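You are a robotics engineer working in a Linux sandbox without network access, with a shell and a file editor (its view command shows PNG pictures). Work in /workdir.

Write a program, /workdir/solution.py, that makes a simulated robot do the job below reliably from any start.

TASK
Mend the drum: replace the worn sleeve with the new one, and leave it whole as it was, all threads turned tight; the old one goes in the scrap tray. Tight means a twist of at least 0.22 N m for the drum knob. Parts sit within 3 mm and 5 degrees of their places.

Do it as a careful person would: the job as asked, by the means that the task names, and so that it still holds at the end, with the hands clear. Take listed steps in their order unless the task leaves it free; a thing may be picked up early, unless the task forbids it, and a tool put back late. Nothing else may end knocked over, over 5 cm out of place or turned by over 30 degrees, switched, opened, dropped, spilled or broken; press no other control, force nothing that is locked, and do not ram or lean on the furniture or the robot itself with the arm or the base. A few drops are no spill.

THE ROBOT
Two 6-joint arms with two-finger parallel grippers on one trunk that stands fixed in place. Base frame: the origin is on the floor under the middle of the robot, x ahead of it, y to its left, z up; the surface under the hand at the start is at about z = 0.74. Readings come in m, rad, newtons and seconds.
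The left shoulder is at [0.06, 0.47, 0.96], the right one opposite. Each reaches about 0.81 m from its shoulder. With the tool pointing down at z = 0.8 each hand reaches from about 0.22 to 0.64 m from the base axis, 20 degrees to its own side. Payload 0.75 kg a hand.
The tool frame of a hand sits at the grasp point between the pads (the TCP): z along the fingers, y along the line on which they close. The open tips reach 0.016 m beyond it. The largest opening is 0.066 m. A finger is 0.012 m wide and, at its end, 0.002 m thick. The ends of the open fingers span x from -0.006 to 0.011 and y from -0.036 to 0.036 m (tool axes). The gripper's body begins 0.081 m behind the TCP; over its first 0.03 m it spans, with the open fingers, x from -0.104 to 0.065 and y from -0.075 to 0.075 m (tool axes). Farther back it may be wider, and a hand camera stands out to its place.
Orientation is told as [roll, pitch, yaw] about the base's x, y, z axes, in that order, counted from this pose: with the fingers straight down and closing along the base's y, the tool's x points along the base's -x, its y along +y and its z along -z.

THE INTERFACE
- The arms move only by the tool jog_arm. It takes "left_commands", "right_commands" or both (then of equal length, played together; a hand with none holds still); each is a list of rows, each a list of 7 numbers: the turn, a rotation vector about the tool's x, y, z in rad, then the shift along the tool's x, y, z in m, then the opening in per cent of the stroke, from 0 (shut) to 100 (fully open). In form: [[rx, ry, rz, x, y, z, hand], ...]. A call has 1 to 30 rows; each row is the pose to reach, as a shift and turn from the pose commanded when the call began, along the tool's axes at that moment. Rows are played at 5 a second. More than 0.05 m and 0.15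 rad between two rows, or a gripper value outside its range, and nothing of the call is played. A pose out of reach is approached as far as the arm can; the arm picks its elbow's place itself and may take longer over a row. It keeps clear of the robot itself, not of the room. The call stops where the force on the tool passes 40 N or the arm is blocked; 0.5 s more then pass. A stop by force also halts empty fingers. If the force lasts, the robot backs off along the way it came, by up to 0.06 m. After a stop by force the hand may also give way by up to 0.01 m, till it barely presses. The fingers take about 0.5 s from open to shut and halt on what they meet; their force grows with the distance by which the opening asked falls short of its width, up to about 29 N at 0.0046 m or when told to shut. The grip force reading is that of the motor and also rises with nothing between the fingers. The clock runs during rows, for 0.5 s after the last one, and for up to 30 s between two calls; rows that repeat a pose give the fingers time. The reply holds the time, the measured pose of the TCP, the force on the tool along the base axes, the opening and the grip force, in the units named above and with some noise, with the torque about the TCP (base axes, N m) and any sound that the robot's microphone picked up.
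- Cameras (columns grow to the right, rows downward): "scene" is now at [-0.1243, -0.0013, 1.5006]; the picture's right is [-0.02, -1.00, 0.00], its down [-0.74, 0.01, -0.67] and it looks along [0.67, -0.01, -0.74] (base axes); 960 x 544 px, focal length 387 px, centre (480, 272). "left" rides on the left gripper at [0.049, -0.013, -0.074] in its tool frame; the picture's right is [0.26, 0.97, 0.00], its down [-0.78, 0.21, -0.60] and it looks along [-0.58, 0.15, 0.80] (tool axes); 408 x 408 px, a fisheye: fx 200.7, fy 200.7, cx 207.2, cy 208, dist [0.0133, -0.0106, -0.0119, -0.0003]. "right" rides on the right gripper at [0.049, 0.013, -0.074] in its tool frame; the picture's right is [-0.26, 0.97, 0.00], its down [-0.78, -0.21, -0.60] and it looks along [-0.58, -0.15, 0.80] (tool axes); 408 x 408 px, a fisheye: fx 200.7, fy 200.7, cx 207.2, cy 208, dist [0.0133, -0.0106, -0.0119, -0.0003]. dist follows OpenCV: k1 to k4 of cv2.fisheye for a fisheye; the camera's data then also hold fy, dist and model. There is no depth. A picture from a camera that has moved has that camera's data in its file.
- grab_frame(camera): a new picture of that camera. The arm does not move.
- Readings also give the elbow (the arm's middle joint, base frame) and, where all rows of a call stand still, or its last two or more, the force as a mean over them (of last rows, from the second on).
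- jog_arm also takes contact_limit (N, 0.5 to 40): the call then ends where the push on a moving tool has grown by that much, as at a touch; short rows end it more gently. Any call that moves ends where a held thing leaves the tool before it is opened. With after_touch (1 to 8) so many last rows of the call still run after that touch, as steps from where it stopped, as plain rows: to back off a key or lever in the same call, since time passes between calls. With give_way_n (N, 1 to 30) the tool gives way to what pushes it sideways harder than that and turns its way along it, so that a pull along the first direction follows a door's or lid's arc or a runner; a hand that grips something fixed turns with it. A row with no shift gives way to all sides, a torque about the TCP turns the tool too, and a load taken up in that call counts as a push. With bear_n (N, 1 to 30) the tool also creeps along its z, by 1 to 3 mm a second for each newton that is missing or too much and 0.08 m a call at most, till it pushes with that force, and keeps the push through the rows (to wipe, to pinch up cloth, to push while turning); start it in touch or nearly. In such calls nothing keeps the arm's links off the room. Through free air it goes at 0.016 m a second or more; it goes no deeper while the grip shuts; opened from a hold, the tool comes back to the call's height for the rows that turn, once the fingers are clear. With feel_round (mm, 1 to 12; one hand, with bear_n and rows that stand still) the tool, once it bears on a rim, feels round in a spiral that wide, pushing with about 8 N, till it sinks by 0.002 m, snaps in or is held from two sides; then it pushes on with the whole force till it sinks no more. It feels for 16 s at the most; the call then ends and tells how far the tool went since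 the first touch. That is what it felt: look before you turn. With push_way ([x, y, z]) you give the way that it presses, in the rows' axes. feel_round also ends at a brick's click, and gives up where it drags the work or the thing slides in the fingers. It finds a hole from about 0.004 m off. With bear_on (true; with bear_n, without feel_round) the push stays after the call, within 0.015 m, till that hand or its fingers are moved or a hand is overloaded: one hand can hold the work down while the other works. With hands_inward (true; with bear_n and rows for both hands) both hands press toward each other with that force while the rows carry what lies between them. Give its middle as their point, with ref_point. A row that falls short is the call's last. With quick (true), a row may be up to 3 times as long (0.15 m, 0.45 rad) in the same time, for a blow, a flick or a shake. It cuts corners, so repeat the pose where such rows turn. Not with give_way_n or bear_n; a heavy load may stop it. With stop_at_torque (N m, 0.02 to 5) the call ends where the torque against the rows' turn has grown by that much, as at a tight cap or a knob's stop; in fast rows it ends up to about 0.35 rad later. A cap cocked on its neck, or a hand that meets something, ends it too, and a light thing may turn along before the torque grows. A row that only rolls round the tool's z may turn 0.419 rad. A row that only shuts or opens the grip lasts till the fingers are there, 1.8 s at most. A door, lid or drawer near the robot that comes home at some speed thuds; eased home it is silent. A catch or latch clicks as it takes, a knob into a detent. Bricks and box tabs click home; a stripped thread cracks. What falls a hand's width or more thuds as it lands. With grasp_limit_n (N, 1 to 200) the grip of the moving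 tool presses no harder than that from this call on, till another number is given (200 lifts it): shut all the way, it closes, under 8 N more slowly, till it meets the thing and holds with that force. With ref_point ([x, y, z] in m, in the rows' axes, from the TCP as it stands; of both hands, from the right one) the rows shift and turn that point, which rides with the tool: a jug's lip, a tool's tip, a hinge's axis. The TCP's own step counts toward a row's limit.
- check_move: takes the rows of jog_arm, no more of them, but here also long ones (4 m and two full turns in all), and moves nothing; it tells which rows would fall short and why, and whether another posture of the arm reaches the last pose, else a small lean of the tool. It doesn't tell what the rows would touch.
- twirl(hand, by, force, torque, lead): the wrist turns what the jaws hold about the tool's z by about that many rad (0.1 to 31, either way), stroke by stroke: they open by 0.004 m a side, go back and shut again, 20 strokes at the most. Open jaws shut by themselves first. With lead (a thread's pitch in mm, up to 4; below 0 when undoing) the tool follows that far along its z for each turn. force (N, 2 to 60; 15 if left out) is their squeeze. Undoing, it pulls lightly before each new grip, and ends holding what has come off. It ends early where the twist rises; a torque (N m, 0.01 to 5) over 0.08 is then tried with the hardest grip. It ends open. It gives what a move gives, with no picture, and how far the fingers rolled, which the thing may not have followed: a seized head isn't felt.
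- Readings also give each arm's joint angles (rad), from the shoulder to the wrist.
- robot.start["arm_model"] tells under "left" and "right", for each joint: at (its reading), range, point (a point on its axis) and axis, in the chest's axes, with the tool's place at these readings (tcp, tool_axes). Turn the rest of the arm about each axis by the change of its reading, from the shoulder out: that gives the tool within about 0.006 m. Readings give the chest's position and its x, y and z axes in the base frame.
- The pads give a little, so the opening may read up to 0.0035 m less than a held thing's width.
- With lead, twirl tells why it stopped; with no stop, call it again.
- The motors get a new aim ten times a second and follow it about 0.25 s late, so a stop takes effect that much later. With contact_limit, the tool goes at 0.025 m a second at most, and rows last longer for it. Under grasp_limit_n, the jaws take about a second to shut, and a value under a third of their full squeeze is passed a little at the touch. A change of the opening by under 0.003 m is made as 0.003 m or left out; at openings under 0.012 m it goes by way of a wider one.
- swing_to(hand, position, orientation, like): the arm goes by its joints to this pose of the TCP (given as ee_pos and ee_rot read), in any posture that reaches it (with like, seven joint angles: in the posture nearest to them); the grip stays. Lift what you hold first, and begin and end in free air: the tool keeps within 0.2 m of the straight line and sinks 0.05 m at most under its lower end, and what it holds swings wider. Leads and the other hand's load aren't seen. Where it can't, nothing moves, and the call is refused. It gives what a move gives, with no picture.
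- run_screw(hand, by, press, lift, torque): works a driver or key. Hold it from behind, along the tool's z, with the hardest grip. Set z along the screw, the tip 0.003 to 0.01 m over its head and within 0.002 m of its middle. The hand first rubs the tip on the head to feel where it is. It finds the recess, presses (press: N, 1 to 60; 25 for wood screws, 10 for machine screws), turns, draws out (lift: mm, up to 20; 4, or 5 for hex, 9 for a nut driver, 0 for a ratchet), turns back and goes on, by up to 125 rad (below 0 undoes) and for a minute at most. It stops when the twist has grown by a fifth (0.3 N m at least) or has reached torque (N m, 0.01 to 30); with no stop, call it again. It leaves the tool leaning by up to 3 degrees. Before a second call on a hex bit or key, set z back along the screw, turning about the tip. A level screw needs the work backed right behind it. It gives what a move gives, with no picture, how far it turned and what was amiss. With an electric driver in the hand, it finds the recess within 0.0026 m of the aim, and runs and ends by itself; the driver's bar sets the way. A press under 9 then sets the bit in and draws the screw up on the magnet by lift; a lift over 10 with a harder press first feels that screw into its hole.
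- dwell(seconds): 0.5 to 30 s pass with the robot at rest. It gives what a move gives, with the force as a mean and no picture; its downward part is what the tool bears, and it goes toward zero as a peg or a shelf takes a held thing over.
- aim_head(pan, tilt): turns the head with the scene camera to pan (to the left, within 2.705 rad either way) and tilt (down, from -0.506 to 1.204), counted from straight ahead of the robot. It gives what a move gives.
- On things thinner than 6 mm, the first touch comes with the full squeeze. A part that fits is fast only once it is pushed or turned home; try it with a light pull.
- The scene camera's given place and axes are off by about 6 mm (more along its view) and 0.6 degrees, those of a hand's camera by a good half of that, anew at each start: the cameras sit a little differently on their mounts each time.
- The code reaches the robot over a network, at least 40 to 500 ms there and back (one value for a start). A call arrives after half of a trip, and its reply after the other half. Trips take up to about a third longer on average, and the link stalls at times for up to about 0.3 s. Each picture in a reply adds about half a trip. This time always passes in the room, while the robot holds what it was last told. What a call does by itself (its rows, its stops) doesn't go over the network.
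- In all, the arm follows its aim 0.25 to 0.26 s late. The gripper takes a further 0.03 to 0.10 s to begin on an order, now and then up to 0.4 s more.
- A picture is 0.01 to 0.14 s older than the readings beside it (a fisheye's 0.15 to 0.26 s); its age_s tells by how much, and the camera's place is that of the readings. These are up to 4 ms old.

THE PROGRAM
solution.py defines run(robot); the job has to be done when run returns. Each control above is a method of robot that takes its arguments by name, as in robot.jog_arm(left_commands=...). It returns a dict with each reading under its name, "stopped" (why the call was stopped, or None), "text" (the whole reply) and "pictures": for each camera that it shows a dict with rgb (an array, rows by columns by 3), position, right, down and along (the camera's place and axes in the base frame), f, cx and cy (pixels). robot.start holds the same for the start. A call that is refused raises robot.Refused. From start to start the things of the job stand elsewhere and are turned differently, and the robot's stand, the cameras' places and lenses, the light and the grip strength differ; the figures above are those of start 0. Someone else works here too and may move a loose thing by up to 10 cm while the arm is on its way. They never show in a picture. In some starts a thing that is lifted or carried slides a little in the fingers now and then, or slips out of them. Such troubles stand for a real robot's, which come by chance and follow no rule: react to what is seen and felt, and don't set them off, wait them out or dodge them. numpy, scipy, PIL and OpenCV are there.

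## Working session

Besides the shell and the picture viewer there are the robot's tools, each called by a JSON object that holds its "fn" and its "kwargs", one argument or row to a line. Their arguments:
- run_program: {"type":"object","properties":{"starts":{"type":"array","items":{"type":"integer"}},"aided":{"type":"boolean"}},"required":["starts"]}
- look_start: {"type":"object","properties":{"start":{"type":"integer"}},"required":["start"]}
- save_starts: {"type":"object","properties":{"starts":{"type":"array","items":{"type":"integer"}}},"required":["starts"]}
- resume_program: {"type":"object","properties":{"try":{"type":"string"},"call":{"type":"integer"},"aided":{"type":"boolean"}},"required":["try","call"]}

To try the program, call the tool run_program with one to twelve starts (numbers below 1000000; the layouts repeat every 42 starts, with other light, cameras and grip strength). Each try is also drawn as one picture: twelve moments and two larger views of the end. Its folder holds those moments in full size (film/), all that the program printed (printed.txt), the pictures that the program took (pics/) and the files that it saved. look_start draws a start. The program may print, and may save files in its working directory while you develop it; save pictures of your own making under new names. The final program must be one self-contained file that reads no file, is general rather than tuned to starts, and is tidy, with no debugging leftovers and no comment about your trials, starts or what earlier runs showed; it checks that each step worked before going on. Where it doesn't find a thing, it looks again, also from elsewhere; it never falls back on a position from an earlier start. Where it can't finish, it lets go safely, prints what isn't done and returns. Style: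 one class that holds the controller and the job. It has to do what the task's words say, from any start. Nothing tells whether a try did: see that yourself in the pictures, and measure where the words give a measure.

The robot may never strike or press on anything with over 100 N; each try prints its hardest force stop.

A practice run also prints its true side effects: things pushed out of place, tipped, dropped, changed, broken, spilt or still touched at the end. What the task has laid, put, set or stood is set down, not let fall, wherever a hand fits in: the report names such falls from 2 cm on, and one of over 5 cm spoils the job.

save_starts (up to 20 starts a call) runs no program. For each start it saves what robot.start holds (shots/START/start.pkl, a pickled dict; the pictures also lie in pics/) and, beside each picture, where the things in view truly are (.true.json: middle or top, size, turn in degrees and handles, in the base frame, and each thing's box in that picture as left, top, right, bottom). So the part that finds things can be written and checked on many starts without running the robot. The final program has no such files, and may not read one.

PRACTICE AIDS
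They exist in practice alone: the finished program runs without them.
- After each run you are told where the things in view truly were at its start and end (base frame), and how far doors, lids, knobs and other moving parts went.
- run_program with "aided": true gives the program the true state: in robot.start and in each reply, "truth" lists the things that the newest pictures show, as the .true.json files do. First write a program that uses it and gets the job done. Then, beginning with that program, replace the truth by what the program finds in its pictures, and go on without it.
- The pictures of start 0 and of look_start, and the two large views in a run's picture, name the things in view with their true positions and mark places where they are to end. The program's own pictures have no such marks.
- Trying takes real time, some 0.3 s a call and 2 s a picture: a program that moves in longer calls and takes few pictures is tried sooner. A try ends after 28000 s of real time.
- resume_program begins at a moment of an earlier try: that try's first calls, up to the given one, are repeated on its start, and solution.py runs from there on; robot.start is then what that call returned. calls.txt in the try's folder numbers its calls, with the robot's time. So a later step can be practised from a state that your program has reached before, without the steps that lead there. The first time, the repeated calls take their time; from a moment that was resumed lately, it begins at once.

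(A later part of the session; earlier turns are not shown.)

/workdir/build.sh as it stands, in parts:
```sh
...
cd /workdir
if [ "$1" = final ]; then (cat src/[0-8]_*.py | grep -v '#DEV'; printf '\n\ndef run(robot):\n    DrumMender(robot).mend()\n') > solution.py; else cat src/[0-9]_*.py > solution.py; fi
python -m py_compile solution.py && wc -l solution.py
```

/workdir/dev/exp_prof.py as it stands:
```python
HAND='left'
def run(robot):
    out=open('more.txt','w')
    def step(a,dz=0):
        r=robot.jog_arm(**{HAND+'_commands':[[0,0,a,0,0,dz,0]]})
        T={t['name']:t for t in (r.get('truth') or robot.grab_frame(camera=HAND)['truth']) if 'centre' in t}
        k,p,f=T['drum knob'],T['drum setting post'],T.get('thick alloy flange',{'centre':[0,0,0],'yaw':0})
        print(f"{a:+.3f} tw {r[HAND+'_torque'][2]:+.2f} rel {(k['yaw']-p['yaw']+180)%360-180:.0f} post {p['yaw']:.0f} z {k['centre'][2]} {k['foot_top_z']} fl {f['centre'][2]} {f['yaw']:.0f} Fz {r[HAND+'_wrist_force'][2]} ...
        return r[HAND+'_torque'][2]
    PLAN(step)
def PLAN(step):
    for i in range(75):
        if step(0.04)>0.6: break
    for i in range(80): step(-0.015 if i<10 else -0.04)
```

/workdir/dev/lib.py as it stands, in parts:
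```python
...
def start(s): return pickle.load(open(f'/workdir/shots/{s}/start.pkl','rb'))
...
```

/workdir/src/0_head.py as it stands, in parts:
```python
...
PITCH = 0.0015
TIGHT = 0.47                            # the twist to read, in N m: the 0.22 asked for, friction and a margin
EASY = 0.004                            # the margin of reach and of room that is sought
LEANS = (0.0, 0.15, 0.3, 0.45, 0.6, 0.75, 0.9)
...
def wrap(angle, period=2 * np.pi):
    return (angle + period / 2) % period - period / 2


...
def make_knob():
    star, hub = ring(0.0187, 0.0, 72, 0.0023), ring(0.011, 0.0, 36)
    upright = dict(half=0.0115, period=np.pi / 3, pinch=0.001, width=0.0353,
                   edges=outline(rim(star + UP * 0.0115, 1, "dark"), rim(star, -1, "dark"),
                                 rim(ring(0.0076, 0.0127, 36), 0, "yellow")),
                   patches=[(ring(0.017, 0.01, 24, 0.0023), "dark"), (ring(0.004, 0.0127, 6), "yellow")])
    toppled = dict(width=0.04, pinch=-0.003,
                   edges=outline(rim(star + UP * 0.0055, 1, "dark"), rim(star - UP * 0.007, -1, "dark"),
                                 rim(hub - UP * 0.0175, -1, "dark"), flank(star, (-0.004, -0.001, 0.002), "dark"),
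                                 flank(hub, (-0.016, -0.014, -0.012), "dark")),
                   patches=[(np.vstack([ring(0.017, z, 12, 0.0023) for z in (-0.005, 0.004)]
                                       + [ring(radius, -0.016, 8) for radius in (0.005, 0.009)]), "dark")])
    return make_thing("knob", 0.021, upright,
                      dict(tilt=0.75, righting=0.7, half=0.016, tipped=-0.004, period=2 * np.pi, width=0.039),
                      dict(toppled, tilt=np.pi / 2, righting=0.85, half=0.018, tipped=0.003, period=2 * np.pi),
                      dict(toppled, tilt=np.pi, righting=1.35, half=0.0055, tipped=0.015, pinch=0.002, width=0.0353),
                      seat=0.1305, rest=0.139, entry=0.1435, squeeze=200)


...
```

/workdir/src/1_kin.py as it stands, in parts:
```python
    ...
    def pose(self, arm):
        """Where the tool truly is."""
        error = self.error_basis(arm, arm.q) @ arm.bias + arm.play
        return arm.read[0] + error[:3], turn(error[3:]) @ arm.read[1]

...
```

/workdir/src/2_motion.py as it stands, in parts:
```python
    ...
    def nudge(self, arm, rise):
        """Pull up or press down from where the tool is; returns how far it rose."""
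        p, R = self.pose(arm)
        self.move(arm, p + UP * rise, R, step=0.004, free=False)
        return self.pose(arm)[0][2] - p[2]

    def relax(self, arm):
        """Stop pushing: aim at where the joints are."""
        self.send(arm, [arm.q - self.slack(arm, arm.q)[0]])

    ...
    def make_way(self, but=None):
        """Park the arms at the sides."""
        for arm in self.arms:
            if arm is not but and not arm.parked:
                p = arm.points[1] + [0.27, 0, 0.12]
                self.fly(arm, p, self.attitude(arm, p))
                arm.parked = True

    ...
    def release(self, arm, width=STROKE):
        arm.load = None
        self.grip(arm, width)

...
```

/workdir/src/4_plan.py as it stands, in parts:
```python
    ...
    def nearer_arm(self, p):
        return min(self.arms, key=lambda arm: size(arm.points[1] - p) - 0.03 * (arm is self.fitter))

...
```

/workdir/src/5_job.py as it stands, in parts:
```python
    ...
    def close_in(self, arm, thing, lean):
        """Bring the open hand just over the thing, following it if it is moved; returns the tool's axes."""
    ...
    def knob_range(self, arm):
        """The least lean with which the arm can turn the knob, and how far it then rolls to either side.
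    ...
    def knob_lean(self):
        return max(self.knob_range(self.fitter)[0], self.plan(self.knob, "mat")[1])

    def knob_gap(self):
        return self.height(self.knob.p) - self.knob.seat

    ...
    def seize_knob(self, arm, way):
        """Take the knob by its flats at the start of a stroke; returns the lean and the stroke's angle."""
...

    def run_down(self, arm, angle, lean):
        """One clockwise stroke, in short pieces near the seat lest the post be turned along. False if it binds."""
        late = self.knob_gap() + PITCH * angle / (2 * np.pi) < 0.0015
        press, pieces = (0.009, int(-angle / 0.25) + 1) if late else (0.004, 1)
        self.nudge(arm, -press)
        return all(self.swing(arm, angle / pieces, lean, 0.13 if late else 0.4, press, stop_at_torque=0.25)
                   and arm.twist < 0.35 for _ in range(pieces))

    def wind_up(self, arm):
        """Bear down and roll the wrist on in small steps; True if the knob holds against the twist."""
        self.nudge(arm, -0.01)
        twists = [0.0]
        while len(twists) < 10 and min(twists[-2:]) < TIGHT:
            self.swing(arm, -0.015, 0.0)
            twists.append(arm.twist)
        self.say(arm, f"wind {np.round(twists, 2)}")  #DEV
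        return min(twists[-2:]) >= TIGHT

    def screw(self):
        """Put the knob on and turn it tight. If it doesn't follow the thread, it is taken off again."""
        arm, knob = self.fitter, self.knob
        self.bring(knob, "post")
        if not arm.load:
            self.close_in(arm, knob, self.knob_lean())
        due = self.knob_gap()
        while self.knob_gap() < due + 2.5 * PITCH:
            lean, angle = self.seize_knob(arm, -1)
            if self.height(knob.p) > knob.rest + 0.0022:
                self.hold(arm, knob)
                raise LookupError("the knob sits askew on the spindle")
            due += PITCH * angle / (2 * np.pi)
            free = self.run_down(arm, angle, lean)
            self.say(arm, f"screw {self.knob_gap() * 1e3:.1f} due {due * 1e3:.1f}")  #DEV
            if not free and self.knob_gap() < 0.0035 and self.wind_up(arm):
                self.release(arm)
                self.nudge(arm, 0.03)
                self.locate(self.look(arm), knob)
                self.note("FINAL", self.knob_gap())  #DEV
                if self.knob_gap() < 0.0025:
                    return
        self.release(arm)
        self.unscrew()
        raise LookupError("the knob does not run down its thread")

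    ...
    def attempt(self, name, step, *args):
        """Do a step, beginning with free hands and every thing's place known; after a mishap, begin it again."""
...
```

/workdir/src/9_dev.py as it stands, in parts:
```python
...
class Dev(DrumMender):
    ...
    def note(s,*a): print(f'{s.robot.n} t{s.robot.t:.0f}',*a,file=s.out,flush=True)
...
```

```bash
cd /workdir && awk '{printf "%s@%s/p%s/F%d/%s  ", $3,$5,$7,$16,substr($13,4); if (NR%6==0) print ""}' runs/054_start41/more.txt
```

```text
+0.06@73/p-129/F0/63  -0.03@73/p-129/F0/63  -0.03@73/p-129/F11/63  -0.04@73/p-129/F11/63  -0.08@74/p-129/F10/63  -0.14@74/p-129/F9/63  
-0.10@75/p-129/F6/63  -0.10@76/p-129/F5/63  -0.14@77/p-129/F5/63  -0.07@77/p-129/F1/63  -0.10@79/p-129/F1/63  -0.12@80/p-129/F4/63  
-0.08@80/p-129/F4/63  -0.14@81/p-129/F2/63  -0.14@83/p-129/F3/63  -0.15@86/p-129/F12/63  -0.08@88/p-129/F6/63  -0.10@90/p-129/F5/63  
-0.04@92/p-129/F5/63  -0.09@95/p-129/F5/63  -0.09@97/p-129/F6/63  -0.08@99/p-129/F5/63  -0.07@102/p-129/F3/63  -0.11@104/p-129/F5/63  
-0.16@106/p-129/F10/63  -0.04@109/p-129/F3/63  -0.10@116/p-129/F6/63  -0.11@125/p-129/F8/63  -0.09@134/p-129/F7/63  -0.05@142/p-129/F5/63  
-0.13@150/p-129/F6/63  -0.11@159/p-129/F7/63  -0.08@168/p-129/F7/63  -0.09@176/p-129/F4/63  -0.32@-176/p-129/F2/63  -0.18@-168/p-129/F2/63  
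-0.13@-159/p-129/F8/63  -0.14@-152/p-128/F5/63  -0.09@-143/p-128/F7/64  -0.15@-134/p-128/F6/64  -0.11@-126/p-128/F6/64  -0.14@-117/p-128/F9/64  
+0.07@-118/p-128/F4/64  +0.12@-120/p-128/F3/64  +0.06@-122/p-128/F4/64  +0.10@-125/p-128/F3/64  +0.08@-127/p-128/F3/64  +0.06@-129/p-128/F4/64  
+0.04@-131/p-128/F5/64  +0.13@-134/p-128/F4/64  +0.07@-136/p-128/F5/64  +0.10@-138/p-128/F3/63  +0.08@-140/p-128/F5/64  +0.13@-143/p-128/F3/64  
+0.14@-145/p-128/F0/64  +0.14@-147/p-128/F8/64  +0.12@-150/p-128/F2/64  +0.06@-152/p-128/F8/63  +0.16@-154/p-128/F3/64  +0.16@-156/p-128/F7/64  
+0.11@-158/p-128/F5/63  +0.11@-160/p-128/F4/63  +0.11@-163/p-128/F1/63  +0.25@-164/p-128/F6/63  +0.11@-167/p-128/F0/63  +0.23@-169/p-128/F8/63  
+0.36@-171/p-128/F11/63  +0.57@-172/p-128/F1/63  +0.42@-174/p-128/F5/63  +0.24@-177/p-128/F5/63  +0.09@-180/p-128/F6/63  +0.07@178/p-128/F10/63  
+0.05@175/p-128/F1/63  +0.05@174/p-129/F6/63  +0.09@172/p-129/F1/63  +0.15@170/p-129/F5/63  +0.10@167/p-129/F8/63  +0.08@165/p-129/F2/63  
+0.09@163/p-129/F3/63  +0.04@160/p-129/F2/63  +0.09@158/p-129/F3/63  +0.10@156/p-129/F2/63  +0.21@154/p-129/F6/63  +0.08@151/p-129/F3/63  
+0.09@149/p-129/F3/63  +0.10@147/p-129/F5/63  +0.11@144/p-129/F6/63  +0.11@142/p-129/F5/63  +0.14@140/p-129/F0/63  +0.20@138/p-129/F5/63  
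+0.39@136/p-129/F2/63  +0.24@134/p-129/F5/63  +0.34@131/p-129/F2/63  +0.20@129/p-129/F3/63  +0.19@127/p-129/F7/63  +0.42@125/p-129/F0/63  
+0.02@121/p-129/F7/63  +0.19@119/p-129/F2/63  +0.19@117/p-129/F2/63  +0.08@114/p-129/F8/63  +0.15@112/p-129/F3/63  +0.57@112/p-129/F5/63  
+0.07@108/p-129/F6/63  +0.09@105/p-129/F1/63  +0.19@104/p-129/F1/63  +0.68@103/p-129/F7/63  +0.54@103/p-129/F1/63  +0.29@103/p-129/F0/63  
+0.11@103/p-129/F2/63  -0.13@103/p-129/F3/63  -0.32@103/p-129/F3/63  -0.36@103/p-129/F2/63  -0.45@103/p-129/F1/63  -0.50@104/p-129/F0/63  
-0.60@104/p-129/F3/63  -0.61@104/p-129/F2/63  -0.70@104/p-129/F2/63  -0.65@104/p-128/F0/63  
```

```bash
cd /workdir && cp dev/exp_prof.py solution.py; python - <<'E'
s=open('solution.py').read()
s=s.replace("    PLAN(step)\n","""    z0=robot.start['left_ee_pos'][2]
    for i in range(30):
        r=robot.jog_arm(left_commands=[[0,0,0,0,0,-0.002,100]])
        if r['left_ee_pos'][2]>z0+0.005: break
    print(robot.start['left_ee_pos'],r['left_ee_pos'])
    PLAN(step)
""")
s+="""
def PLAN(step):
    step(0); step(0,0.004); step(0,0.004)
    for i in range(12): step(-0.015)
    for i in range(12): step(-0.04)
"""
open('solution.py','w').write(s)
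E
grep -n "def grasp_point" -A12 src/4_plan.py
```

```text
108:    def grasp_point(thing, p, R):
109-        pad = np.array([0.0 if thing.period else 0.002, 0, 0.01])
110-        return p + UP * (thing.pinch + 0.006 * size(R[:2, 2])) - R @ pad
111-
112-    def room_for(self, points, but, at_post=False):
113-        """The least gap between each of these points and the drum and the things but one."""
114-        gaps = [np.maximum(apart(points, self.post.p) - radius, points[:, 2] - top)
115-                for radius, top in ((0.028, SPINDLE_Z - 0.013), (0.012, SPINDLE_Z)) if not at_post]
116-        for thing in self.things:
117-            if thing.place not in ("post", "hand") and thing is not but:
118-                aside = apart(points, thing.p) - thing.radius
119-                if thing is self.tray:
120-                    aside = np.abs(margin(thing, TRAY_HALF, points))
```

{"fn": "resume_program", "kwargs": {
  "try": "050_start41",
  "call": 871,
  "aided": true
}}

```text
start 41: the program ran to its end; ended at 925 s after 40 calls; force stops 0; side effects: drum knob is still touched; picture: runs/055_start41/film.png
truly, at the start (base frame, m): drum setting post middle [0.492, 0.226, 0.816], turned -123.0 degrees; wide steel flange middle [0.492, 0.226, 0.779], turned -123.0 degrees; new sleeve middle [0.365, 0.392, 0.769], turned -153.0 degrees; blue fine sleeve middle [0.492, 0.226, 0.839], turned -123.0 degrees; thick alloy flange middle [0.492, 0.226, 0.864], turned -123.0 degrees; drum knob middle [0.492, 0.226, 0.88], turned -123.0 degrees; worn sleeve middle [0.492, 0.226, 0.801], turned -123.0 degrees; scrap tray top [0.475, 0.019, 0.754], turned -86.0 degrees; scrap tray middle [0.475, 0.019, 0.764], turned -86.0 degrees; sanding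 drum parts board middle [0.398, 0.264, 0.745], turned -86.0 degrees
truly, at the end (base frame, m): drum setting post middle [0.501, 0.221, 0.816], turned -109.0 degrees; wide steel flange middle [0.501, 0.221, 0.779], turned -109.0 degrees; new sleeve middle [0.365, 0.392, 0.769], turned -153.0 degrees; blue fine sleeve middle [0.501, 0.221, 0.839], turned -109.0 degrees; thick alloy flange middle [0.501, 0.221, 0.863], turned -105.0 degrees; drum knob middle [0.501, 0.221, 0.88], turned -26.0 degrees; worn sleeve middle [0.501, 0.221, 0.801], turned -109.0 degrees; scrap tray top [0.475, 0.019, 0.754], turned -86.0 degrees; sanding drum parts board middle [0.4, 0.263, 0.745], turned -86.0 degrees; scrap tray middle [0.475, 0.019, 0.764], turned -86.0 degrees; sanding drum leaflet middle [0.713, 0.093, 0.873], turned -87.0 degrees; blue work t-shirt middle [0.712, 0.529, 0.784], its own corners (two of the hem, then the upper outer ends) [[0.618, 0.521, 0.743], [0.722, 0.547, 0.742], [0.631, 0.401, 0.752], [0.643, 0.589, 0.741]], the middle of its top edge [0.822, 0.497, 0.745], 12% lying open
[0.5008, 0.2213, 0.8881] [0.4983, 0.2228, 0.8935]
```

```bash
cd /workdir && awk '{printf "%s@%s/p%s/F%d/%s  ", $3,$5,$7,$16,substr($13,4); if (NR%6==0) print ""}' runs/055_start41/more.txt
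```

```text
+0.01@73/p-129/F-4/64  -0.03@73/p-129/F0/63  -0.03@73/p-129/F3/63  -0.13@73/p-129/F6/63  -0.10@74/p-129/F6/63  -0.15@74/p-129/F5/63  
-0.12@75/p-129/F0/63  -0.22@76/p-129/F2/63  -0.16@76/p-129/F1/63  -0.14@78/p-129/F6/63  -0.16@79/p-129/F1/63  -0.15@79/p-129/F0/63  
-0.27@78/p-128/F8/63  -0.31@79/p-128/F0/63  -0.40@79/p-128/F0/63  -0.56@79/p-127/F1/63  -0.47@80/p-126/F0/63  -0.55@79/p-124/F1/63  
-0.76@80/p-123/F1/63  -0.44@80/p-121/F0/63  -0.65@80/p-119/F2/63  -0.62@81/p-117/F0/63  -0.19@81/p-115/F-3/63  -0.39@83/p-114/F1/63  
-0.49@83/p-112/F0/63  -0.53@83/p-111/F-2/63  -0.68@83/p-109/F0/63  
```

```bash
cd /workdir && cat dev/ed.py && python - <<'E'
exec(open('dev/ed.py').read())
import re
h=open('src/0_head.py').read()
h=h.replace("upright = dict(half=0.0115, period=np.pi / 3, pinch=0.001, width=0.0353,","upright = dict(half=0.0115, period=np.pi / 3, pinch=0.0055, width=0.0353,")
h=h.replace("""dict(tilt=0.75, righting=0.7, half=0.016, tipped=-0.004, period=2 * np.pi, width=0.039),""","""dict(tilt=0.75, righting=0.7, half=0.016, tipped=-0.004, period=2 * np.pi, pinch=0.001,
                           width=0.039),""")
open('src/0_head.py','w').write(h)
j=open('src/5_job.py').read()
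a=j.index("    def run_down("); b=j.index("    def screw(")
j=j[:a]+'''    def run_down(self, arm, angle, lean):
        """One clockwise stroke, in short pieces near the seat lest the post be turned along. False if it binds."""
        late = self.knob_gap() + PITCH * angle / (2 * np.pi) < 0.0015
        pieces = int(-angle / 0.25) + 1 if late else 1
        self.nudge(arm, -0.004)
        return all(self.swing(arm, angle / pieces, lean, 0.13 if late else 0.4, 0.004, stop_at_torque=0.4)
                   and arm.twist < 0.3 for _ in range(pieces))

    def wind_up(self, arm, lean):
        """Turn on in small steps; True if the twist rises to what counts as tight."""
        self.nudge(arm, -0.006)
        twists = [0.0]
        while len(twists) < 12 and min(twists[-2:]) < TIGHT:
            self.swing(arm, -0.065 if lean else -0.04, lean, press=0.006)
            twists.append(arm.twist)
        self.say(arm, f"wind {np.round(twists, 2)}")  #DEV
        return min(twists[-2:]) >= TIGHT

    def stays_tight(self, arm):
        """Roll the wrist back by degrees; True if the knob holds against that."""
        for _ in range(7):
            self.swing(arm, 0.015, 0.0)
            if arm.twist < -HOLDING:
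                return True
        return False

'''+j[b:]
j=j.replace("self.knob_gap() < 0.0035 and self.wind_up(arm):\n","self.knob_gap() < 0.0035 and self.wind_up(arm, lean) and self.stays_tight(arm):\n                self.relax(arm)\n")
open('src/5_job.py','w').write(j)
h=open('src/0_head.py').read()
h=h.replace("EASY = 0.004 ","HOLDING = 0.36\nEASY = 0.004 ").replace("TIGHT = 0.47 ","TIGHT = 0.52 ")
open('src/0_head.py','w').write(h)
E
cat > dev/exp_seat.py <<'E'

class Exp(Dev):
    def snap(s,camera):
        v=super().snap(camera); s.log[-1]=(None,v,None); return v
    def tq(s,arm,tag):
        T=s.robot.T; k,p,f=T['drum knob'],T['drum setting post'],T['thick alloy flange']
        s.note('TQ',tag,f"tw {arm.twist:.2f} rel {wrap(k['yaw']-p['yaw'],360):.0f} z {k['centre'][2]} {k['foot_top_z'][0]} {k['foot_top_z'][1]} fl {f['centre'][2]} {f['foot_top_z'][1]} {wrap(f['yaw']-p['yaw'],360):.0f} post {p['yaw']} Fz {arm.push} tcp {s.pose(arm)[0][2]*1e3:.1f}")
    def swing(s,arm,angle,lean,*a,**o):
        r=super().swing(arm,angle,lean,*a,**o)
        if arm.opening==0: s.tq(arm,('run' if o.get('stop_at_torque') else 'wind' if angle<0 else 'back' if angle<0.05 else 'undo')+('' if r else 'STOP'))
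        return r
    def breakaway(s,arm):
        s.tq(arm,'end'); s.note('PHASE breakaway'); s.close_in(arm,s.knob,s.knob_lean()); lean,_=s.seize_knob(arm,1); s.nudge(arm,-0.004)
        for i in range(7): s.swing(arm,0.015,0.0)
        s.relax(arm); s.release(arm)
def run(robot):
    s=Exp(robot)
    try:
        s.attempt('r',s.get_ready); arm=s.fitter=s.nearer_arm(s.post.p)
        s.close_in(arm,s.knob,s.knob_lean()); s.note('LEAN',round(s.knob_range(arm)[0],2)); s.tq(arm,'before')
        lean,angle=s.seize_knob(arm,1); s.swing(arm,min(angle,1.5),lean)
        s.note('PHASE from start'); s.release(arm); s.attempt('s',s.screw); s.breakaway(arm)
        s.attempt('u',s.unscrew); s.attempt('b',s.bring,s.knob,'mat'); s.attempt('b',s.bring,s.flange,'mat'); s.attempt('b',s.bring,s.flange,'post')
        s.note('PHASE flange'); s.attempt('s',s.screw); s.breakaway(arm)
    except Exception: s.note(traceback.format_exc()); print(traceback.format_exc()[-300:])
    s.make_way()
E
cat > /tmp/seat.py <<'E'
import sys,glob,re
for f in sorted(glob.glob(f'/workdir/runs/{sys.argv[1]}_*/notes.txt')):
    print('\n==',f.split('/')[-2],end=' '); runs=[]
    for l in open(f):
        if 'PHASE' in l or 'LEAN' in l or 'TROUBLE' in l: print('\n ',' '.join(l.split()[2:])[:100],end=': '); runs=[]; continue
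        if ' TQ ' not in l: continue
        w=l.split(); tag=w[3]
        o=f"{tag[0].upper() if 'STOP' in tag else tag[0]}{w[5].replace('0.','.')}@{w[7]}"
        if tag=='undo': runs=[]
        elif tag=='run': runs.append(o)
        elif tag=='end': print(f'[end call {w[0]} rel {w[7]} foot {w[10]} fl {w[13]} post {w[17]}]',end=' ')
        else:
            if runs: print(f'..{len(runs)}',*runs[-3:],f'(z{w[21]} p{w[17]})',end=' '); runs=[]
            print(o,end=' ')
E
./build.sh && cat dev/exp_seat.py >> solution.py && python -c "import solution"
```

```text
H,K,M,V,P,J,D=['/workdir/src/'+n+'.py' for n in '0_head 1_kin 2_motion 3_vision 4_plan 5_job 9_dev'.split()]
def sub(p,a,b):
    s=open(p).read(); assert a in s,(p,a); open(p,'w').write(s.replace(a,b))
def between(p,a,b,new):
    s=open(p).read(); i=s.index(a); j=s.index(b,i) if b else len(s); open(p,'w').write(s[:i]+new+s[j:])
1412 solution.py
```

{"fn": "run_program", "kwargs": {
  "starts": [41,0,35,10,20,24,28,4061],
  "aided": true
}}

```text
start 41: the program ran to its end; ended at 2419 s after 2028 calls; force stops 0; side effects: none; picture: runs/056_start41/film.png
truly, at the start (base frame, m): drum setting post middle [0.492, 0.226, 0.816], turned -123.0 degrees; wide steel flange middle [0.492, 0.226, 0.779], turned -123.0 degrees; new sleeve middle [0.365, 0.392, 0.769], turned -153.0 degrees; blue fine sleeve middle [0.492, 0.226, 0.839], turned -123.0 degrees; thick alloy flange middle [0.492, 0.226, 0.864], turned -123.0 degrees; drum knob middle [0.492, 0.226, 0.88], turned -123.0 degrees; worn sleeve middle [0.492, 0.226, 0.801], turned -123.0 degrees; scrap tray top [0.475, 0.019, 0.754], turned -86.0 degrees; scrap tray middle [0.475, 0.019, 0.764], turned -86.0 degrees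; sanding drum parts board middle [0.398, 0.264, 0.745], turned -86.0 degrees
truly, at the end (base frame, m): drum setting post middle [0.518, 0.218, 0.816], turned 157.0 degrees; wide steel flange middle [0.518, 0.219, 0.779], turned 156.0 degrees; new sleeve middle [0.366, 0.392, 0.769], turned -153.0 degrees; blue fine sleeve middle [0.518, 0.219, 0.839], turned 156.0 degrees; thick alloy flange middle [0.518, 0.219, 0.863], turned 156.0 degrees; drum knob middle [0.518, 0.218, 0.88], turned -66.0 degrees; worn sleeve middle [0.518, 0.219, 0.801], turned 156.0 degrees; scrap tray top [0.476, 0.019, 0.754], turned -86.0 degrees; sanding drum parts board middle [0.402, 0.262, 0.745], turned -86.0 degrees
An attempt to s failed, as the knob does not run down its thread.
An attempt to s failed, as the knob does not run down its thread.
An attempt to s failed, as the knob does not run down its thread.
An attempt to s failed, as the knob does not run down its thread.

start 0: the program ran to its end; ended at 3926 s after 3154 calls; force stops 0; side effects: none; picture: runs/056_start0/film.png
truly, at the start (base frame, m): drum setting post middle [0.355, 0.092, 0.816], turned -106.0 degrees; wide steel flange middle [0.355, 0.092, 0.779], turned -106.0 degrees; new sleeve middle [0.487, 0.281, 0.769], turned -104.0 degrees; blue fine sleeve middle [0.355, 0.092, 0.839], turned -106.0 degrees; thick alloy flange middle [0.355, 0.092, 0.864], turned -106.0 degrees; drum knob middle [0.355, 0.092, 0.88], turned -106.0 degrees; worn sleeve middle [0.355, 0.092, 0.801], turned -106.0 degrees; scrap tray top [0.486, -0.165, 0.754], turned -88.0 degrees; scrap tray middle [0.486, -0.165, 0.764], turned -88.0 degrees; sanding drum parts board middle [0.416, 0.082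, 0.745], turned -88.0 degrees
truly, at the end (base frame, m): drum setting post middle [0.396, 0.05, 0.816], turned 107.0 degrees; wide steel flange middle [0.396, 0.05, 0.779], turned 106.0 degrees; new sleeve middle [0.488, 0.279, 0.769], turned -104.0 degrees; blue fine sleeve middle [0.395, 0.051, 0.839], turned 106.0 degrees; thick alloy flange middle [0.396, 0.051, 0.863], turned 107.0 degrees; drum knob middle [0.396, 0.05, 0.88], turned 35.0 degrees; worn sleeve middle [0.395, 0.051, 0.801], turned 106.0 degrees; scrap tray top [0.487, -0.167, 0.754], turned -88.0 degrees
An attempt to s failed, as the knob does not run down its thread.
An attempt to s failed, as the knob does not run down its thread.
An attempt to s failed, as the knob does not run down its thread.
An attempt to s failed, as the knob does not run down its thread.
An attempt to s failed, as the knob does not run down its thread.
An attempt to s failed, as the knob does not run down its thread.
An attempt to s failed, as the knob does not run down its thread.

start 35: the program ran to its end; ended at 5235 s after 4401 calls; force stops 1, the hardest at 40 N; side effects: none; picture: runs/056_start35/film.png
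truly, at the start (base frame, m): drum setting post middle [0.404, 0.182, 0.816], turned -133.0 degrees; wide steel flange middle [0.404, 0.182, 0.779], turned -133.0 degrees; new sleeve middle [0.324, 0.374, 0.769], turned 133.0 degrees; blue fine sleeve middle [0.404, 0.182, 0.839], turned -133.0 degrees; thick alloy flange middle [0.404, 0.182, 0.864], turned -133.0 degrees; drum knob middle [0.404, 0.182, 0.88], turned -133.0 degrees; worn sleeve middle [0.404, 0.182, 0.801], turned -133.0 degrees; scrap tray top [0.375, -0.003, 0.754], turned -91.0 degrees; scrap tray middle [0.375, -0.003, 0.764], turned -91.0 degrees; sanding drum parts board middle [0.319, 0.248, 0.745], turned -91.0 degrees; sanding drum leaflet middle [0.661, 0.055, 0.873], turned -98.0 degrees
truly, at the end (base frame, m): drum setting post middle [0.523, 0.139, 0.813], turned -13.0 degrees; wide steel flange middle [0.519, 0.139, 0.776], turned -12.0 degrees; new sleeve middle [0.326, 0.372, 0.769], turned 133.0 degrees; blue fine sleeve middle [0.527, 0.139, 0.835], turned -12.0 degrees; thick alloy flange middle [0.529, 0.139, 0.86], turned -12.0 degrees; drum knob middle [0.531, 0.139, 0.876], turned -133.0 degrees; worn sleeve middle [0.523, 0.139, 0.798], turned -12.0 degrees; scrap tray top [0.377, -0.005, 0.754], turned -91.0 degrees; sanding drum parts board middle [0.329, 0.239, 0.745], turned -91.0 degrees; blue work t-shirt middle [0.662, 0.529, 0.784], its own corners (two of the hem, then the upper outer ends) [[0.568, 0.521, 0.743], [0.672, 0.547, 0.742], [0.581, 0.401, 0.752], [0.593, 0.589, 0.741]], the middle of its top edge [0.772, 0.497, 0.745], 12% lying open
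An attempt to s failed, as the knob does not run down its thread.
An attempt to s failed, as the knob does not run down its thread.
An attempt to s failed, as the knob does not run down its thread.
An attempt to s failed, as the knob does not run down its thread.
An attempt to s failed, as the knob does not run down its thread.
An attempt to s failed, as the knob does not run down its thread.
An attempt to s failed, as the knob does not run down its thread.
An attempt to s failed, as the knob does not run down its thread.
An attempt to s failed, as the knob does not run down its thread.
An attempt to s failed, as the knob is not where it was.
An attempt to s failed, as the knob is not where it was.
An attempt to s failed, as the knob is not where it was.
An attempt to s failed, as the knob is not where it was.
An attempt to s failed, as the knob is not where it was.
An attempt to s failed, as the knob is not where it was.
An attempt to s failed, as the knob is not where it was.
st recent call last):
  File "solution.py", line 1436, in run
    s.note('PHASE flange'); s.attempt('s',s.screw); s.breakaway(arm)
                            ~~~~~~~~~^^^^^^^^^^^^^
  File "solution.py", line 1332, in attempt
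    raise RuntimeError(mishap)
RuntimeError: the knob is not where it was

start 10: the program ran to its end; ended at 1204 s after 873 calls; force stops 1, the hardest at 40 N; side effects: none; picture: runs/056_start10/film.png
truly, at the start (base frame, m): drum setting post middle [0.499, 0.081, 0.816], turned -67.0 degrees; wide steel flange middle [0.499, 0.081, 0.779], turned -67.0 degrees; new sleeve middle [0.458, 0.265, 0.769], turned -44.0 degrees; blue fine sleeve middle [0.499, 0.081, 0.839], turned -67.0 degrees; thick alloy flange middle [0.499, 0.081, 0.864], turned -67.0 degrees; drum knob middle [0.499, 0.081, 0.88], turned -67.0 degrees; worn sleeve middle [0.499, 0.081, 0.801], turned -67.0 degrees; scrap tray top [0.466, -0.14, 0.754], turned -92.0 degrees; scrap tray middle [0.466, -0.14, 0.764], turned -92.0 degrees; sanding drum parts board middle [0.413, 0.111, 0.745], turned -92.0 degrees; sanding drum leaflet middle [0.729, 0.024, 0.873], turned -92.0 degrees
truly, at the end (base frame, m): drum setting post middle [0.508, 0.073, 0.816], turned 11.0 degrees; wide steel flange middle [0.508, 0.072, 0.779], turned 10.0 degrees; new sleeve middle [0.459, 0.265, 0.769], turned -44.0 degrees; blue fine sleeve middle [0.508, 0.071, 0.839], turned 10.0 degrees; thick alloy flange middle [0.508, 0.072, 0.863], turned 9.0 degrees; drum knob middle [0.508, 0.073, 0.88], turned -126.0 degrees; worn sleeve middle [0.507, 0.072, 0.801], turned 10.0 degrees; scrap tray top [0.466, -0.141, 0.754], turned -92.0 degrees

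start 20: the program ran to its end; ended at 1533 s after 1178 calls; force stops 0; side effects: none; picture: runs/056_start20/film.png
truly, at the start (base frame, m): drum setting post middle [0.438, 0.013, 0.816], turned -58.0 degrees; wide steel flange middle [0.438, 0.013, 0.779], turned -58.0 degrees; new sleeve middle [0.489, 0.385, 0.769], turned 28.0 degrees; blue fine sleeve middle [0.438, 0.013, 0.839], turned -58.0 degrees; thick alloy flange middle [0.438, 0.013, 0.864], turned -58.0 degrees; drum knob middle [0.438, 0.013, 0.88], turned -58.0 degrees; worn sleeve middle [0.438, 0.013, 0.801], turned -58.0 degrees; scrap tray top [0.488, -0.147, 0.754], turned -90.0 degrees; scrap tray middle [0.488, -0.147, 0.764], turned -90.0 degrees; sanding drum parts board middle [0.426, 0.103, 0.745], turned -90.0 degrees
truly, at the end (base frame, m): drum setting post middle [0.457, 0.011, 0.816], turned -142.0 degrees; wide steel flange middle [0.457, 0.011, 0.779], turned -142.0 degrees; new sleeve middle [0.489, 0.385, 0.769], turned 28.0 degrees; blue fine sleeve middle [0.457, 0.01, 0.839], turned -142.0 degrees; thick alloy flange middle [0.457, 0.011, 0.863], turned -137.0 degrees; drum knob middle [0.457, 0.011, 0.88], turned 102.0 degrees; worn sleeve middle [0.457, 0.01, 0.801], turned -142.0 degrees; scrap tray top [0.488, -0.147, 0.754], turned -90.0 degrees
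An attempt to b failed, as the flange slipped out of the fingers.
An attempt to b failed, as the flange slipped out of the fingers.

start 24: the program ran to its end; ended at 1459 s after 778 calls; force stops 0; side effects: none; picture: runs/056_start24/film.png
truly, at the start (base frame, m): drum setting post middle [0.478, 0.08, 0.816], turned -34.0 degrees; wide steel flange middle [0.478, 0.08, 0.779], turned -34.0 degrees; new sleeve middle [0.573, 0.242, 0.769], turned -31.0 degrees; blue fine sleeve middle [0.478, 0.08, 0.839], turned -34.0 degrees; thick alloy flange middle [0.478, 0.08, 0.864], turned -34.0 degrees; drum knob middle [0.478, 0.08, 0.88], turned -34.0 degrees; worn sleeve middle [0.478, 0.08, 0.801], turned -34.0 degrees; scrap tray top [0.523, -0.142, 0.754], turned -91.0 degrees; scrap tray middle [0.523, -0.142, 0.764], turned -91.0 degrees; sanding drum parts board middle [0.468, 0.109, 0.745], turned -91.0 degrees
truly, at the end (base frame, m): drum setting post middle [0.478, 0.076, 0.816], turned 4.0 degrees; wide steel flange middle [0.478, 0.075, 0.779], turned 4.0 degrees; new sleeve middle [0.574, 0.242, 0.769], turned -31.0 degrees; blue fine sleeve middle [0.478, 0.075, 0.839], turned 3.0 degrees; thick alloy flange middle [0.477, 0.075, 0.863], turned 4.0 degrees; drum knob middle [0.478, 0.076, 0.88], turned -128.0 degrees; worn sleeve middle [0.478, 0.075, 0.801], turned 3.0 degrees; scrap tray top [0.523, -0.142, 0.754], turned -91.0 degrees

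start 28: the program ran to its end; ended at 1378 s after 944 calls; force stops 0; side effects: none; picture: runs/056_start28/film.png
truly, at the start (base frame, m): drum setting post middle [0.446, 0.021, 0.816], turned -121.0 degrees; wide steel flange middle [0.446, 0.021, 0.779], turned -121.0 degrees; new sleeve middle [0.512, 0.213, 0.769], turned -13.0 degrees; blue fine sleeve middle [0.446, 0.021, 0.839], turned -121.0 degrees; thick alloy flange middle [0.446, 0.021, 0.864], turned -121.0 degrees; drum knob middle [0.446, 0.021, 0.88], turned -121.0 degrees; worn sleeve middle [0.446, 0.021, 0.801], turned -121.0 degrees; scrap tray top [0.486, -0.141, 0.754], turned -89.0 degrees; sanding drum parts board middle [0.421, 0.108, 0.745], turned -89.0 degrees; scrap tray middle [0.486, -0.141, 0.764], turned -89.0 degrees
truly, at the end (base frame, m): drum setting post middle [0.459, 0.023, 0.816], turned -111.0 degrees; wide steel flange middle [0.459, 0.022, 0.779], turned -111.0 degrees; new sleeve middle [0.512, 0.212, 0.769], turned -13.0 degrees; blue fine sleeve middle [0.46, 0.022, 0.839], turned -110.0 degrees; thick alloy flange middle [0.459, 0.022, 0.863], turned -109.0 degrees; drum knob middle [0.459, 0.023, 0.88], turned 71.0 degrees; worn sleeve middle [0.46, 0.022, 0.801], turned -110.0 degrees; scrap tray top [0.487, -0.141, 0.754], turned -89.0 degrees

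start 4061: the program ran to its end; ended at 1384 s after 845 calls; force stops 1, the hardest at 40 N; side effects: none; picture: runs/056_start4061/film.png
truly, at the start (base frame, m): drum setting post middle [0.488, 0.086, 0.816], turned -45.0 degrees; wide steel flange middle [0.488, 0.086, 0.779], turned -45.0 degrees; new sleeve middle [0.497, 0.251, 0.769], turned -29.0 degrees; blue fine sleeve middle [0.488, 0.086, 0.839], turned -45.0 degrees; thick alloy flange middle [0.488, 0.086, 0.864], turned -45.0 degrees; drum knob middle [0.488, 0.086, 0.88], turned -45.0 degrees; worn sleeve middle [0.488, 0.086, 0.801], turned -45.0 degrees; scrap tray top [0.545, -0.19, 0.754], turned -94.0 degrees; sanding drum parts board middle [0.503, 0.064, 0.745], turned -94.0 degrees; scrap tray middle [0.545, -0.19, 0.764], turned -94.0 degrees
truly, at the end (base frame, m): drum setting post middle [0.487, 0.081, 0.816], turned -47.0 degrees; wide steel flange middle [0.487, 0.081, 0.779], turned -47.0 degrees; new sleeve middle [0.497, 0.25, 0.769], turned -29.0 degrees; blue fine sleeve middle [0.487, 0.08, 0.839], turned -47.0 degrees; thick alloy flange middle [0.487, 0.081, 0.863], turned -47.0 degrees; drum knob middle [0.487, 0.081, 0.88], turned -57.0 degrees; worn sleeve middle [0.487, 0.08, 0.801], turned -47.0 degrees; scrap tray top [0.545, -0.19, 0.754], turned -94.0 degrees
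```

```bash
cd /workdir && rm -rf runs/056_*/pics; python /tmp/seat.py 056 | cut -c1-620 | head -40
```

```text
== 056_start0 
  LEAN 0.0: b-.10@0 
  PHASE from start: ..17 r.12@-127 r.10@-141 r.66@-153 (z896.3 p-106.0) w.51@-153 w.85@-153 w1.07@-153 b.80@-152 b.55@-153 b.28@-153 b.15@-152 b-.07@-152 b-.11@-152 b-.05@-151 R-.09@-150 w.04@-151 w.21@-153 w.71@-153 w.86@-153 b.59@-153 b.42@-153 b.20@-153 b.06@-153 b.08@-153 b-.09@-153 b-.12@-152 R-.17@-150 w.11@-151 w.32@-153 w.82@-153 w1.02@-153 b.77@-153 b.50@-153 b.36@-153 b.13@-153 b-.11@-153 b-.12@-152 b-.11@-151 R-.30@-153 w.37@-153 w.64@-153 w.75@-153 b.54@-153 b.28@-153 b.12@-153 b-.03@-153 b-.13@-153 b-.05@-152 b-.08@-151 
  TROUBLE LookupError('the knob does not run down its thread') ['attempt', 'screw']: ..67 r.13@160 r.08@146 r.48@133 (z896.4 p-113.0) w.63@133 w.83@134 b.77@134 b.59@134 b.32@134 b.04@134 b-.03@134 b-.13@135 b-.11@136 R-.19@135 w.28@134 w.71@134 w.66@134 b.43@134 b.20@134 b.07@134 b-.07@134 b-.08@135 b-.09@135 b-.11@136 R-.38@135 w.06@134 w.52@134 w.84@134 w.95@134 b.75@134 b.54@134 b.27@134 b-.03@134 b-.12@134 b-.13@135 b-.06@136 R-.33@135 w.17@134 w.63@134 w.88@134 b.58@134 b.36@134 b.11@134 b-.13@134 b-.11@135 b-.09@135 b-.05@136 
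  TROUBLE LookupError('the knob does not run down its thread') ['attempt', 'screw']: ..65 r.08@137 r.12@123 r.13@108 (z893.3 p-122.0) R-.04@100 w.49@99 w.76@99 w.83@99 b.63@99 b.39@99 b.15@99 b.10@99 b-.04@99 b-.08@99 b-.04@100 R-.04@105 w.13@103 w.04@101 w.27@99 w.89@99 w1.00@99 b.77@99 b.51@99 b.30@99 b.15@99 b-.10@99 b-.24@99 b-.31@99 R-.51@100 w.13@100 w.45@99 w.70@99 w.91@99 b.64@99 b.39@99 b.23@99 b.01@99 b-.04@100 b-.12@100 b-.14@101 R-.13@103 w.10@102 w.11@100 w.47@99 w.89@99 w.98@99 b.61@99 b.55@99 b.29@99 b.06@99 b-.11@99 b-.17@100 b-.16@100 
  TROUBLE LookupError('the knob does not run down its thread') ['attempt', 'screw']: ..66 r.03@80 r.08@66 r.11@51 (z896.8 p-142.0) R-.35@49 w.08@48 w.42@47 w.84@47 w.99@48 b.77@48 b.53@47 b.45@47 b.18@47 b-.03@48 b-.10@48 b-.06@49 R-.16@52 w.12@50 w.12@48 w.38@47 w.96@47 w.95@47 b.74@47 b.56@47 b.27@47 b.15@47 b-.11@47 b-.09@48 b-.12@49 R-.11@52 w.10@51 w.06@49 w.18@47 w.73@47 w.93@48 b.80@47 b.53@47 b.27@47 b.04@47 b-.08@48 b-.14@48 b-.07@49 R-.04@53 w.07@51 w.10@49 w.28@48 w.87@47 w.86@47 b.67@47 b.50@47 b.24@47 b-.03@47 b-.12@47 b-.13@48 b-.07@49 
  TROUBLE LookupError('the knob does not run down its thread') ['attempt', 'screw']: ..66 r.08@105 r.07@91 r.10@76 (z895.8 p-166.0) R-.26@74 w.06@73 w.42@71 w.85@71 w.88@72 b.62@72 b.41@72 b.14@72 b.03@72 b-.06@72 b-.10@72 b-.10@73 R-.13@77 w.10@76 w.10@74 w.13@72 w.75@72 w.96@72 b.72@72 b.53@71 b.36@71 b.15@71 b-.09@72 b-.06@72 b-.13@73 R-.40@73 w.06@72 w.57@72 w.83@71 b.71@71 b.37@71 b.13@71 b.01@71 b-.03@72 b-.09@72 b-.07@73 R-.04@75 w.11@73 w.10@71 w.58@71 w1.07@72 b.85@72 b.63@71 b.38@71 b.16@72 b-.05@72 b-.05@72 b-.16@73 
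  TROUBLE LookupError('the knob does not run down its thread') ['attempt', 'screw']: ..65 r.05@77 r.01@62 r.06@48 (z896.5 p179.0) R.02@36 w.53@36 w.83@36 b.53@36 b.42@37 b.16@37 b-.05@37 b-.05@38 b-.07@39 b-.04@39 R-.11@41 w.11@39 w.13@37 w.47@36 w.94@37 w.95@36 b.75@36 b.53@36 b.25@37 b.18@37 b-.09@37 b-.09@38 b-.15@39 R-.05@41 w.08@39 w.09@37 w.63@37 w.80@37 b.65@37 b.50@37 b.28@37 b.01@37 b-.10@37 b-.08@38 b-.06@38 R-.68@37 w.05@37 w.43@36 w.72@36 w.88@37 b.66@37 b.40@37 b.14@37 b-.04@37 b-.05@38 b-.07@38 b-.06@39 
  TROUBLE LookupError('the knob does not run down its thread') ['attempt', 'screw']: ..65 r.08@33 r.11@19 r.07@5 (z892.2 p160.0) R-.06@2 w.06@0 w.48@-1 w.90@-1 w.78@0 b.61@0 b.40@0 b.15@0 b-.00@0 b-.00@0 b-.02@0 b-.11@0 R-.08@5 w.08@4 w.09@2 w.08@0 w.61@-1 w1.02@-1 b.75@0 b.50@0 b.27@0 b.01@0 b-.08@0 b-.08@1 b-.10@2 R-.08@2 w.08@1 w.33@-1 w.84@-1 w.90@-1 b.64@-1 b.34@-1 b.30@-1 b.01@-1 b-.19@-1 b-.27@-1 b-.35@-1 R-.09@4 w.10@3 w.10@0 w.32@-1 w.82@0 w.91@-1 b.76@-1 b.55@-1 b.28@-1 b.14@-1 b-.07@-1 b-.27@-1 b-.27@-1 
  TROUBLE LookupError('the knob does not run down its thread') ['attempt', 'screw']: ..65 r.05@-6 r.06@-20 r.09@-34 (z894.9 p137.0) R-.07@-33 w.07@-34 w.10@-37 w.43@-38 w.93@-38 w.87@-38 b.38@-38 b.14@-38 b.04@-38 b-.25@-38 b-.14@-36 b-.10@-35 b-.13@-34 R-.09@-34 w.08@-35 w.17@-37 w.60@-38 w.95@-38 b.73@-38 b.51@-38 b.24@-38 b-.00@-37 b-.10@-37 b-.03@-36 b-.19@-34 R-.11@-35 w.07@-36 w.26@-38 w.77@-38 w.86@-38 b.76@-38 b.55@-38 b.30@-38 b-.02@-38 b-.08@-38 b-.33@-38 b-.39@-38 [end call 2700 rel -38 foot 0.868 fl 0.863 post 121.0] 
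  PHASE breakaway: b-.08@-37 b-.13@-36 b-.08@-36 b-.09@-35 b-.09@-34 b-.05@-33 b-.07@-32 
  PHASE flange: ..65 r.08@-46 r.09@-60 r.08@-74 (z891.8 p118.0) R-.24@-76 w.06@-78 w.59@-78 w.77@-78 b.67@-78 b.39@-78 b.13@-78 b.01@-78 b-.14@-78 b-.20@-78 b-.30@-78 R-.04@-72 w.30@-72 w.09@-75 w.09@-78 w.62@-78 w.99@-78 b.74@-78 b.56@-78 b.23@-78 b.01@-78 b-.09@-78 b-.07@-77 b-.08@-77 R-.65@-77 w.09@-76 w.16@-78 w.68@-78 w.92@-78 b.75@-78 b.57@-78 b.27@-78 b-.01@-78 b-.13@-78 b-.34@-78 b-.42@-78 [end call 3128 rel -77 foot 0.868 fl 0.863 post 106.0] 
  PHASE breakaway: b-.09@-78 b-.07@-77 b-.11@-76 b-.13@-75 b-.10@-74 b-.05@-73 b-.08@-72 
== 056_start10 
  LEAN 0.25: b-.01@0 
  PHASE from start: ..8 r.11@-9 r.22@-20 r.32@-30 (z897.3 p-67.0) w.22@-33 w.02@-36 w.03@-40 w.06@-43 w.01@-47 w.05@-50 w.01@-54 w.10@-57 w.03@-61 w-.04@-64 w-.02@-68 ..6 r.03@-115 r.05@-127 r.62@-130 (z896.2 p-73.0) w.05@-133 w.09@-137 w.02@-140 w.07@-143 w.53@-145 w.85@-145 b.70@-144 b.43@-144 b.25@-144 b.07@-144 b-.07@-144 b-.13@-143 b-.19@-143 R.06@-144 w.83@-144 w.86@-145 b.51@-144 b.41@-144 b.09@-144 b-.08@-144 b-.18@-144 b-.25@-143 b-.45@-143 [end call 167 rel -143 foot 0.868 fl 0.863 post -82.0] 
  PHASE breakaway: b-.09@-143 b-.04@-142 b-.07@-141 b-.12@-141 b-.15@-140 b-.11@-139 b-.14@-138 
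  PHASE flange: ..44 r.05@-78 r.07@-90 r.43@-97 (z896.5 p15.0) w.11@-100 w.07@-103 w-.06@-107 w-.08@-110 w.06@-113 w.09@-116 w.02@-119 w.10@-122 w.04@-125 w.08@-128 w.26@-130 ..1 r.42@-139 (z896.7 p15.0) w.10@-142 w.48@-143 w.63@-143 w.79@-143 b.50@-143 b.36@-143 b.16@-143 b-.08@-143 b-.19@-143 b-.21@-142 b-.17@-141 R-.02@-143 w.69@-142 w.55@-142 b.29@-143 b.02@-143 b-.16@-143 b-.30@-143 b-.14@-142 b-.38@-142 [end call 844 rel -141 foot 0.868 fl 0.863 post 10.0] 
  PHASE breakaway: b-.10@-141 b-.12@-141 b-.19@-140 b-.11@-140 b-.25@-139 b-.16@-138 b-.20@-138 
== 056_start20 
  LEAN 0.25: b-.00@0 
  PHASE from start: ..12 r.08@-69 r.04@-81 r.57@-87 (z897.8 p-61.0) w.06@-90 w-.04@-93 w-.00@-96 w.02@-100 w-.06@-103 w-.08@-106 w.01@-110 w-.04@-113 w-.03@-116 w.11@-119 w.09@-122 ..3 r-.03@-131 r.09@-140 r.55@-142 (z893.3 p-68.0) w.18@-145 w.47@-145 w.15@-148 w.49@-149 w.88@-149 w.82@-148 b.65@-148 b.43@-148 b.22@-148 b.02@-148 b-.10@-148 b-.13@-147 b-.07@-146 R-.28@-148 w.03@-148 w.42@-149 w.66@-149 w.78@-149 b.49@-148 b.22@-148 b.07@-148 b-.21@-148 b-.18@-148 b-.20@-146 b-.17@-146 ..2 r.25@-147 r.74@-149 (z898.7 p-93.0) w.77@-148 w.91@-149 b.53@-148 b.35@-148 b.06@-148 b.01@-148 b-.15@-148 b-.20@-147 b-.15@-1
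  PHASE breakaway: b-.03@-148 b-.11@-147 b-.11@-146 b-.13@-145 b-.13@-145 b-.16@-144 b-.14@-143 
  TROUBLE LookupError('the flange slipped out of the fingers') ['attempt', 'bring', 'pick', 'lift', 'm: 
  TROUBLE LookupError('the flange slipped out of the fingers') ['attempt', 'bring', 'set_down', 'hover: 
  PHASE flange: ..44 r.11@-22 r.01@-33 r.57@-37 (z895.4 p-48.0) w.13@-40 w.23@-43 w.34@-42 w.39@-42 w.50@-43 w.38@-43 w.26@-42 w.35@-43 w.10@-46 w.10@-49 w.15@-52 ..4 r.06@-71 r.08@-81 r.42@-82 (z895.2 p-67.0) w.07@-85 w.03@-88 w-.07@-92 w-.02@-95 w-.05@-99 w-.08@-102 w-.05@-106 w-.07@-109 w.12@-112 w.11@-115 w.58@-115 R.00@-120 w.48@-121 w.47@-122 w.23@-121 w.35@-121 w.24@-122 w.31@-121 w.31@-121 w.24@-122 w.20@-122 w.17@-122 w.27@-121 ..1 r.47@-122 (z896.0 p-103.0) w.62@-122 w.64@-122 b.31@-121 b.09@-121 b.04@-121 b-.24@-121 b-.25@-121 b-.34@-120 b-.29@-121 ..1 r.58@-122 (z896.4 p-111.0) w.79@-122 w.78@-122 b.6
  PHASE breakaway: b-.10@-120 b-.12@-119 b-.19@-119 b-.17@-118 b-.22@-117 b-.18@-117 b-.26@-116 
== 056_start24 
  LEAN 0.2: b-.04@0 
  PHASE from start: ..6 r.16@-27 r.09@-40 r.60@-44 (z893.1 p-39.0) w.41@-47 w.03@-50 w.03@-54 w.04@-57 w-.02@-60 w.11@-63 w.07@-67 w.02@-70 w.07@-74 w.02@-77 w.03@-80 ..4 r.07@-97 r-.01@-110 r.36@-121 (z899.3 p-39.0) w.08@-124 w.06@-127 w.07@-130 w.04@-133 w.02@-137 w.09@-140 w.62@-141 w.75@-141 b.50@-141 b.27@-141 b.08@-141 b-.01@-141 b-.10@-140 b-.15@-140 b-.16@-139 R-.02@-139 w.40@-140 w.42@-141 w.61@-141 w.61@-141 b.37@-141 b.28@-141 b.03@-141 b-.28@-141 b-.37@-141 [end call 145 rel -140 foot 0.868 fl 0.863 post -44.0] 
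  PHASE breakaway: b-.07@-140 b-.15@-140 b-.12@-139 b-.15@-138 b-.15@-137 b-.15@-136 b-.11@-135 
  PHASE flange: ..53 r.09@-75 r.08@-87 r.58@-91 (z895.4 p6.0) w.12@-95 w.04@-98 w.05@-101 w.04@-105 w.11@-108 w.05@-111 w.05@-115 w.09@-118 w.21@-120 w.54@-122 w.14@-125 ..1 r.12@-134 (z896.7 p5.0) R-.08@-136 w.55@-138 w.66@-137 b.42@-138 b.22@-138 b-.05@-138 b-.16@-138 b-.39@-138 [end call 755 rel -137 foot 0.868 fl 0.863 post 4.0] 
  PHASE breakaway: b-.09@-137 b-.09@-136 b-.19@-136 b-.11@-135 b-.17@-134 b-.13@-133 b-.18@-132 
== 056_start28 
  LEAN 0.25: b-.04@0 
  PHASE from start: ..6 r.05@-8 r.07@-21 r.64@-27 (z893.8 p-124.0) w.16@-31 w.12@-34 w.05@-37 w-.03@-41 w-.05@-45 w.11@-48 w-.01@-52 w.03@-55 w.06@-59 w.06@-62 w.05@-65 ..3 r-.00@-73 r.10@-80 r.52@-84 (z895.7 p-130.0) w.12@-86 w.06@-89 w.37@-91 w.56@-91 w.04@-93 w.05@-96 w.04@-100 w-.01@-103 w.10@-106 w.06@-109 w.01@-113 ..2 r.16@-121 r.17@-129 (z898.1 p-135.0) R-.19@-136 w.21@-138 w.42@-138 w.11@-140 w.02@-142 w.03@-145 w.08@-147 w.23@-149 w.51@-148 w.61@-148 w.71@-148 b.47@-148 b.29@-148 b.07@-148 b-.13@-148 b-.10@-148 b-.14@-147 b-.28@-147 R.01@-145 w.56@-145 w.31@-147 w.64@-147 w.49@-147 w.59@-147 w.67@-148 b
  PHASE breakaway: b-.11@-147 b-.23@-147 b-.20@-146 b-.26@-145 b-.30@-145 b-.34@-144 b-.23@-143 
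  PHASE flange: ..40 r.25@-72 r.24@-84 r.31@-95 (z897.2 p-69.0) w.07@-98 w.03@-102 w.06@-105 w.10@-108 w-.01@-111 w.06@-114 w.06@-118 w.02@-121 w.06@-124 w.03@-128 w.04@-131 ..1 r.39@-137 (z896.6 p-73.0) w.09@-140 w.05@-143 w.03@-146 w.03@-150 w.07@-153 w-.03@-156 w.06@-159 w.04@-162 w.04@-165 w.12@-168 w.07@-171 R-.26@-176 w.21@-176 w.06@-176 w.45@-176 w.45@-176 w.37@-176 w.37@-176 w.37@-176 w.43@-176 w.38@-176 w.51@-176 w.46@-177 R-.24@178 w.25@177 w.47@177 w.52@177 w.65@177 b.51@177 b.23@177 b.05@178 b-.09@178 b-.14@177 b-.26@178 b-.33@178 ..1 r.47@178 (z895.2 p-97.0) w.43@178 w.70@177 w.82@177 b.56@177 b.42@1
  PHASE breakaway: b-.01@178 b-.17@179 b-.13@179 b-.21@-180 b-.09@-179 b-.31@-179 b-.28@-178 
```

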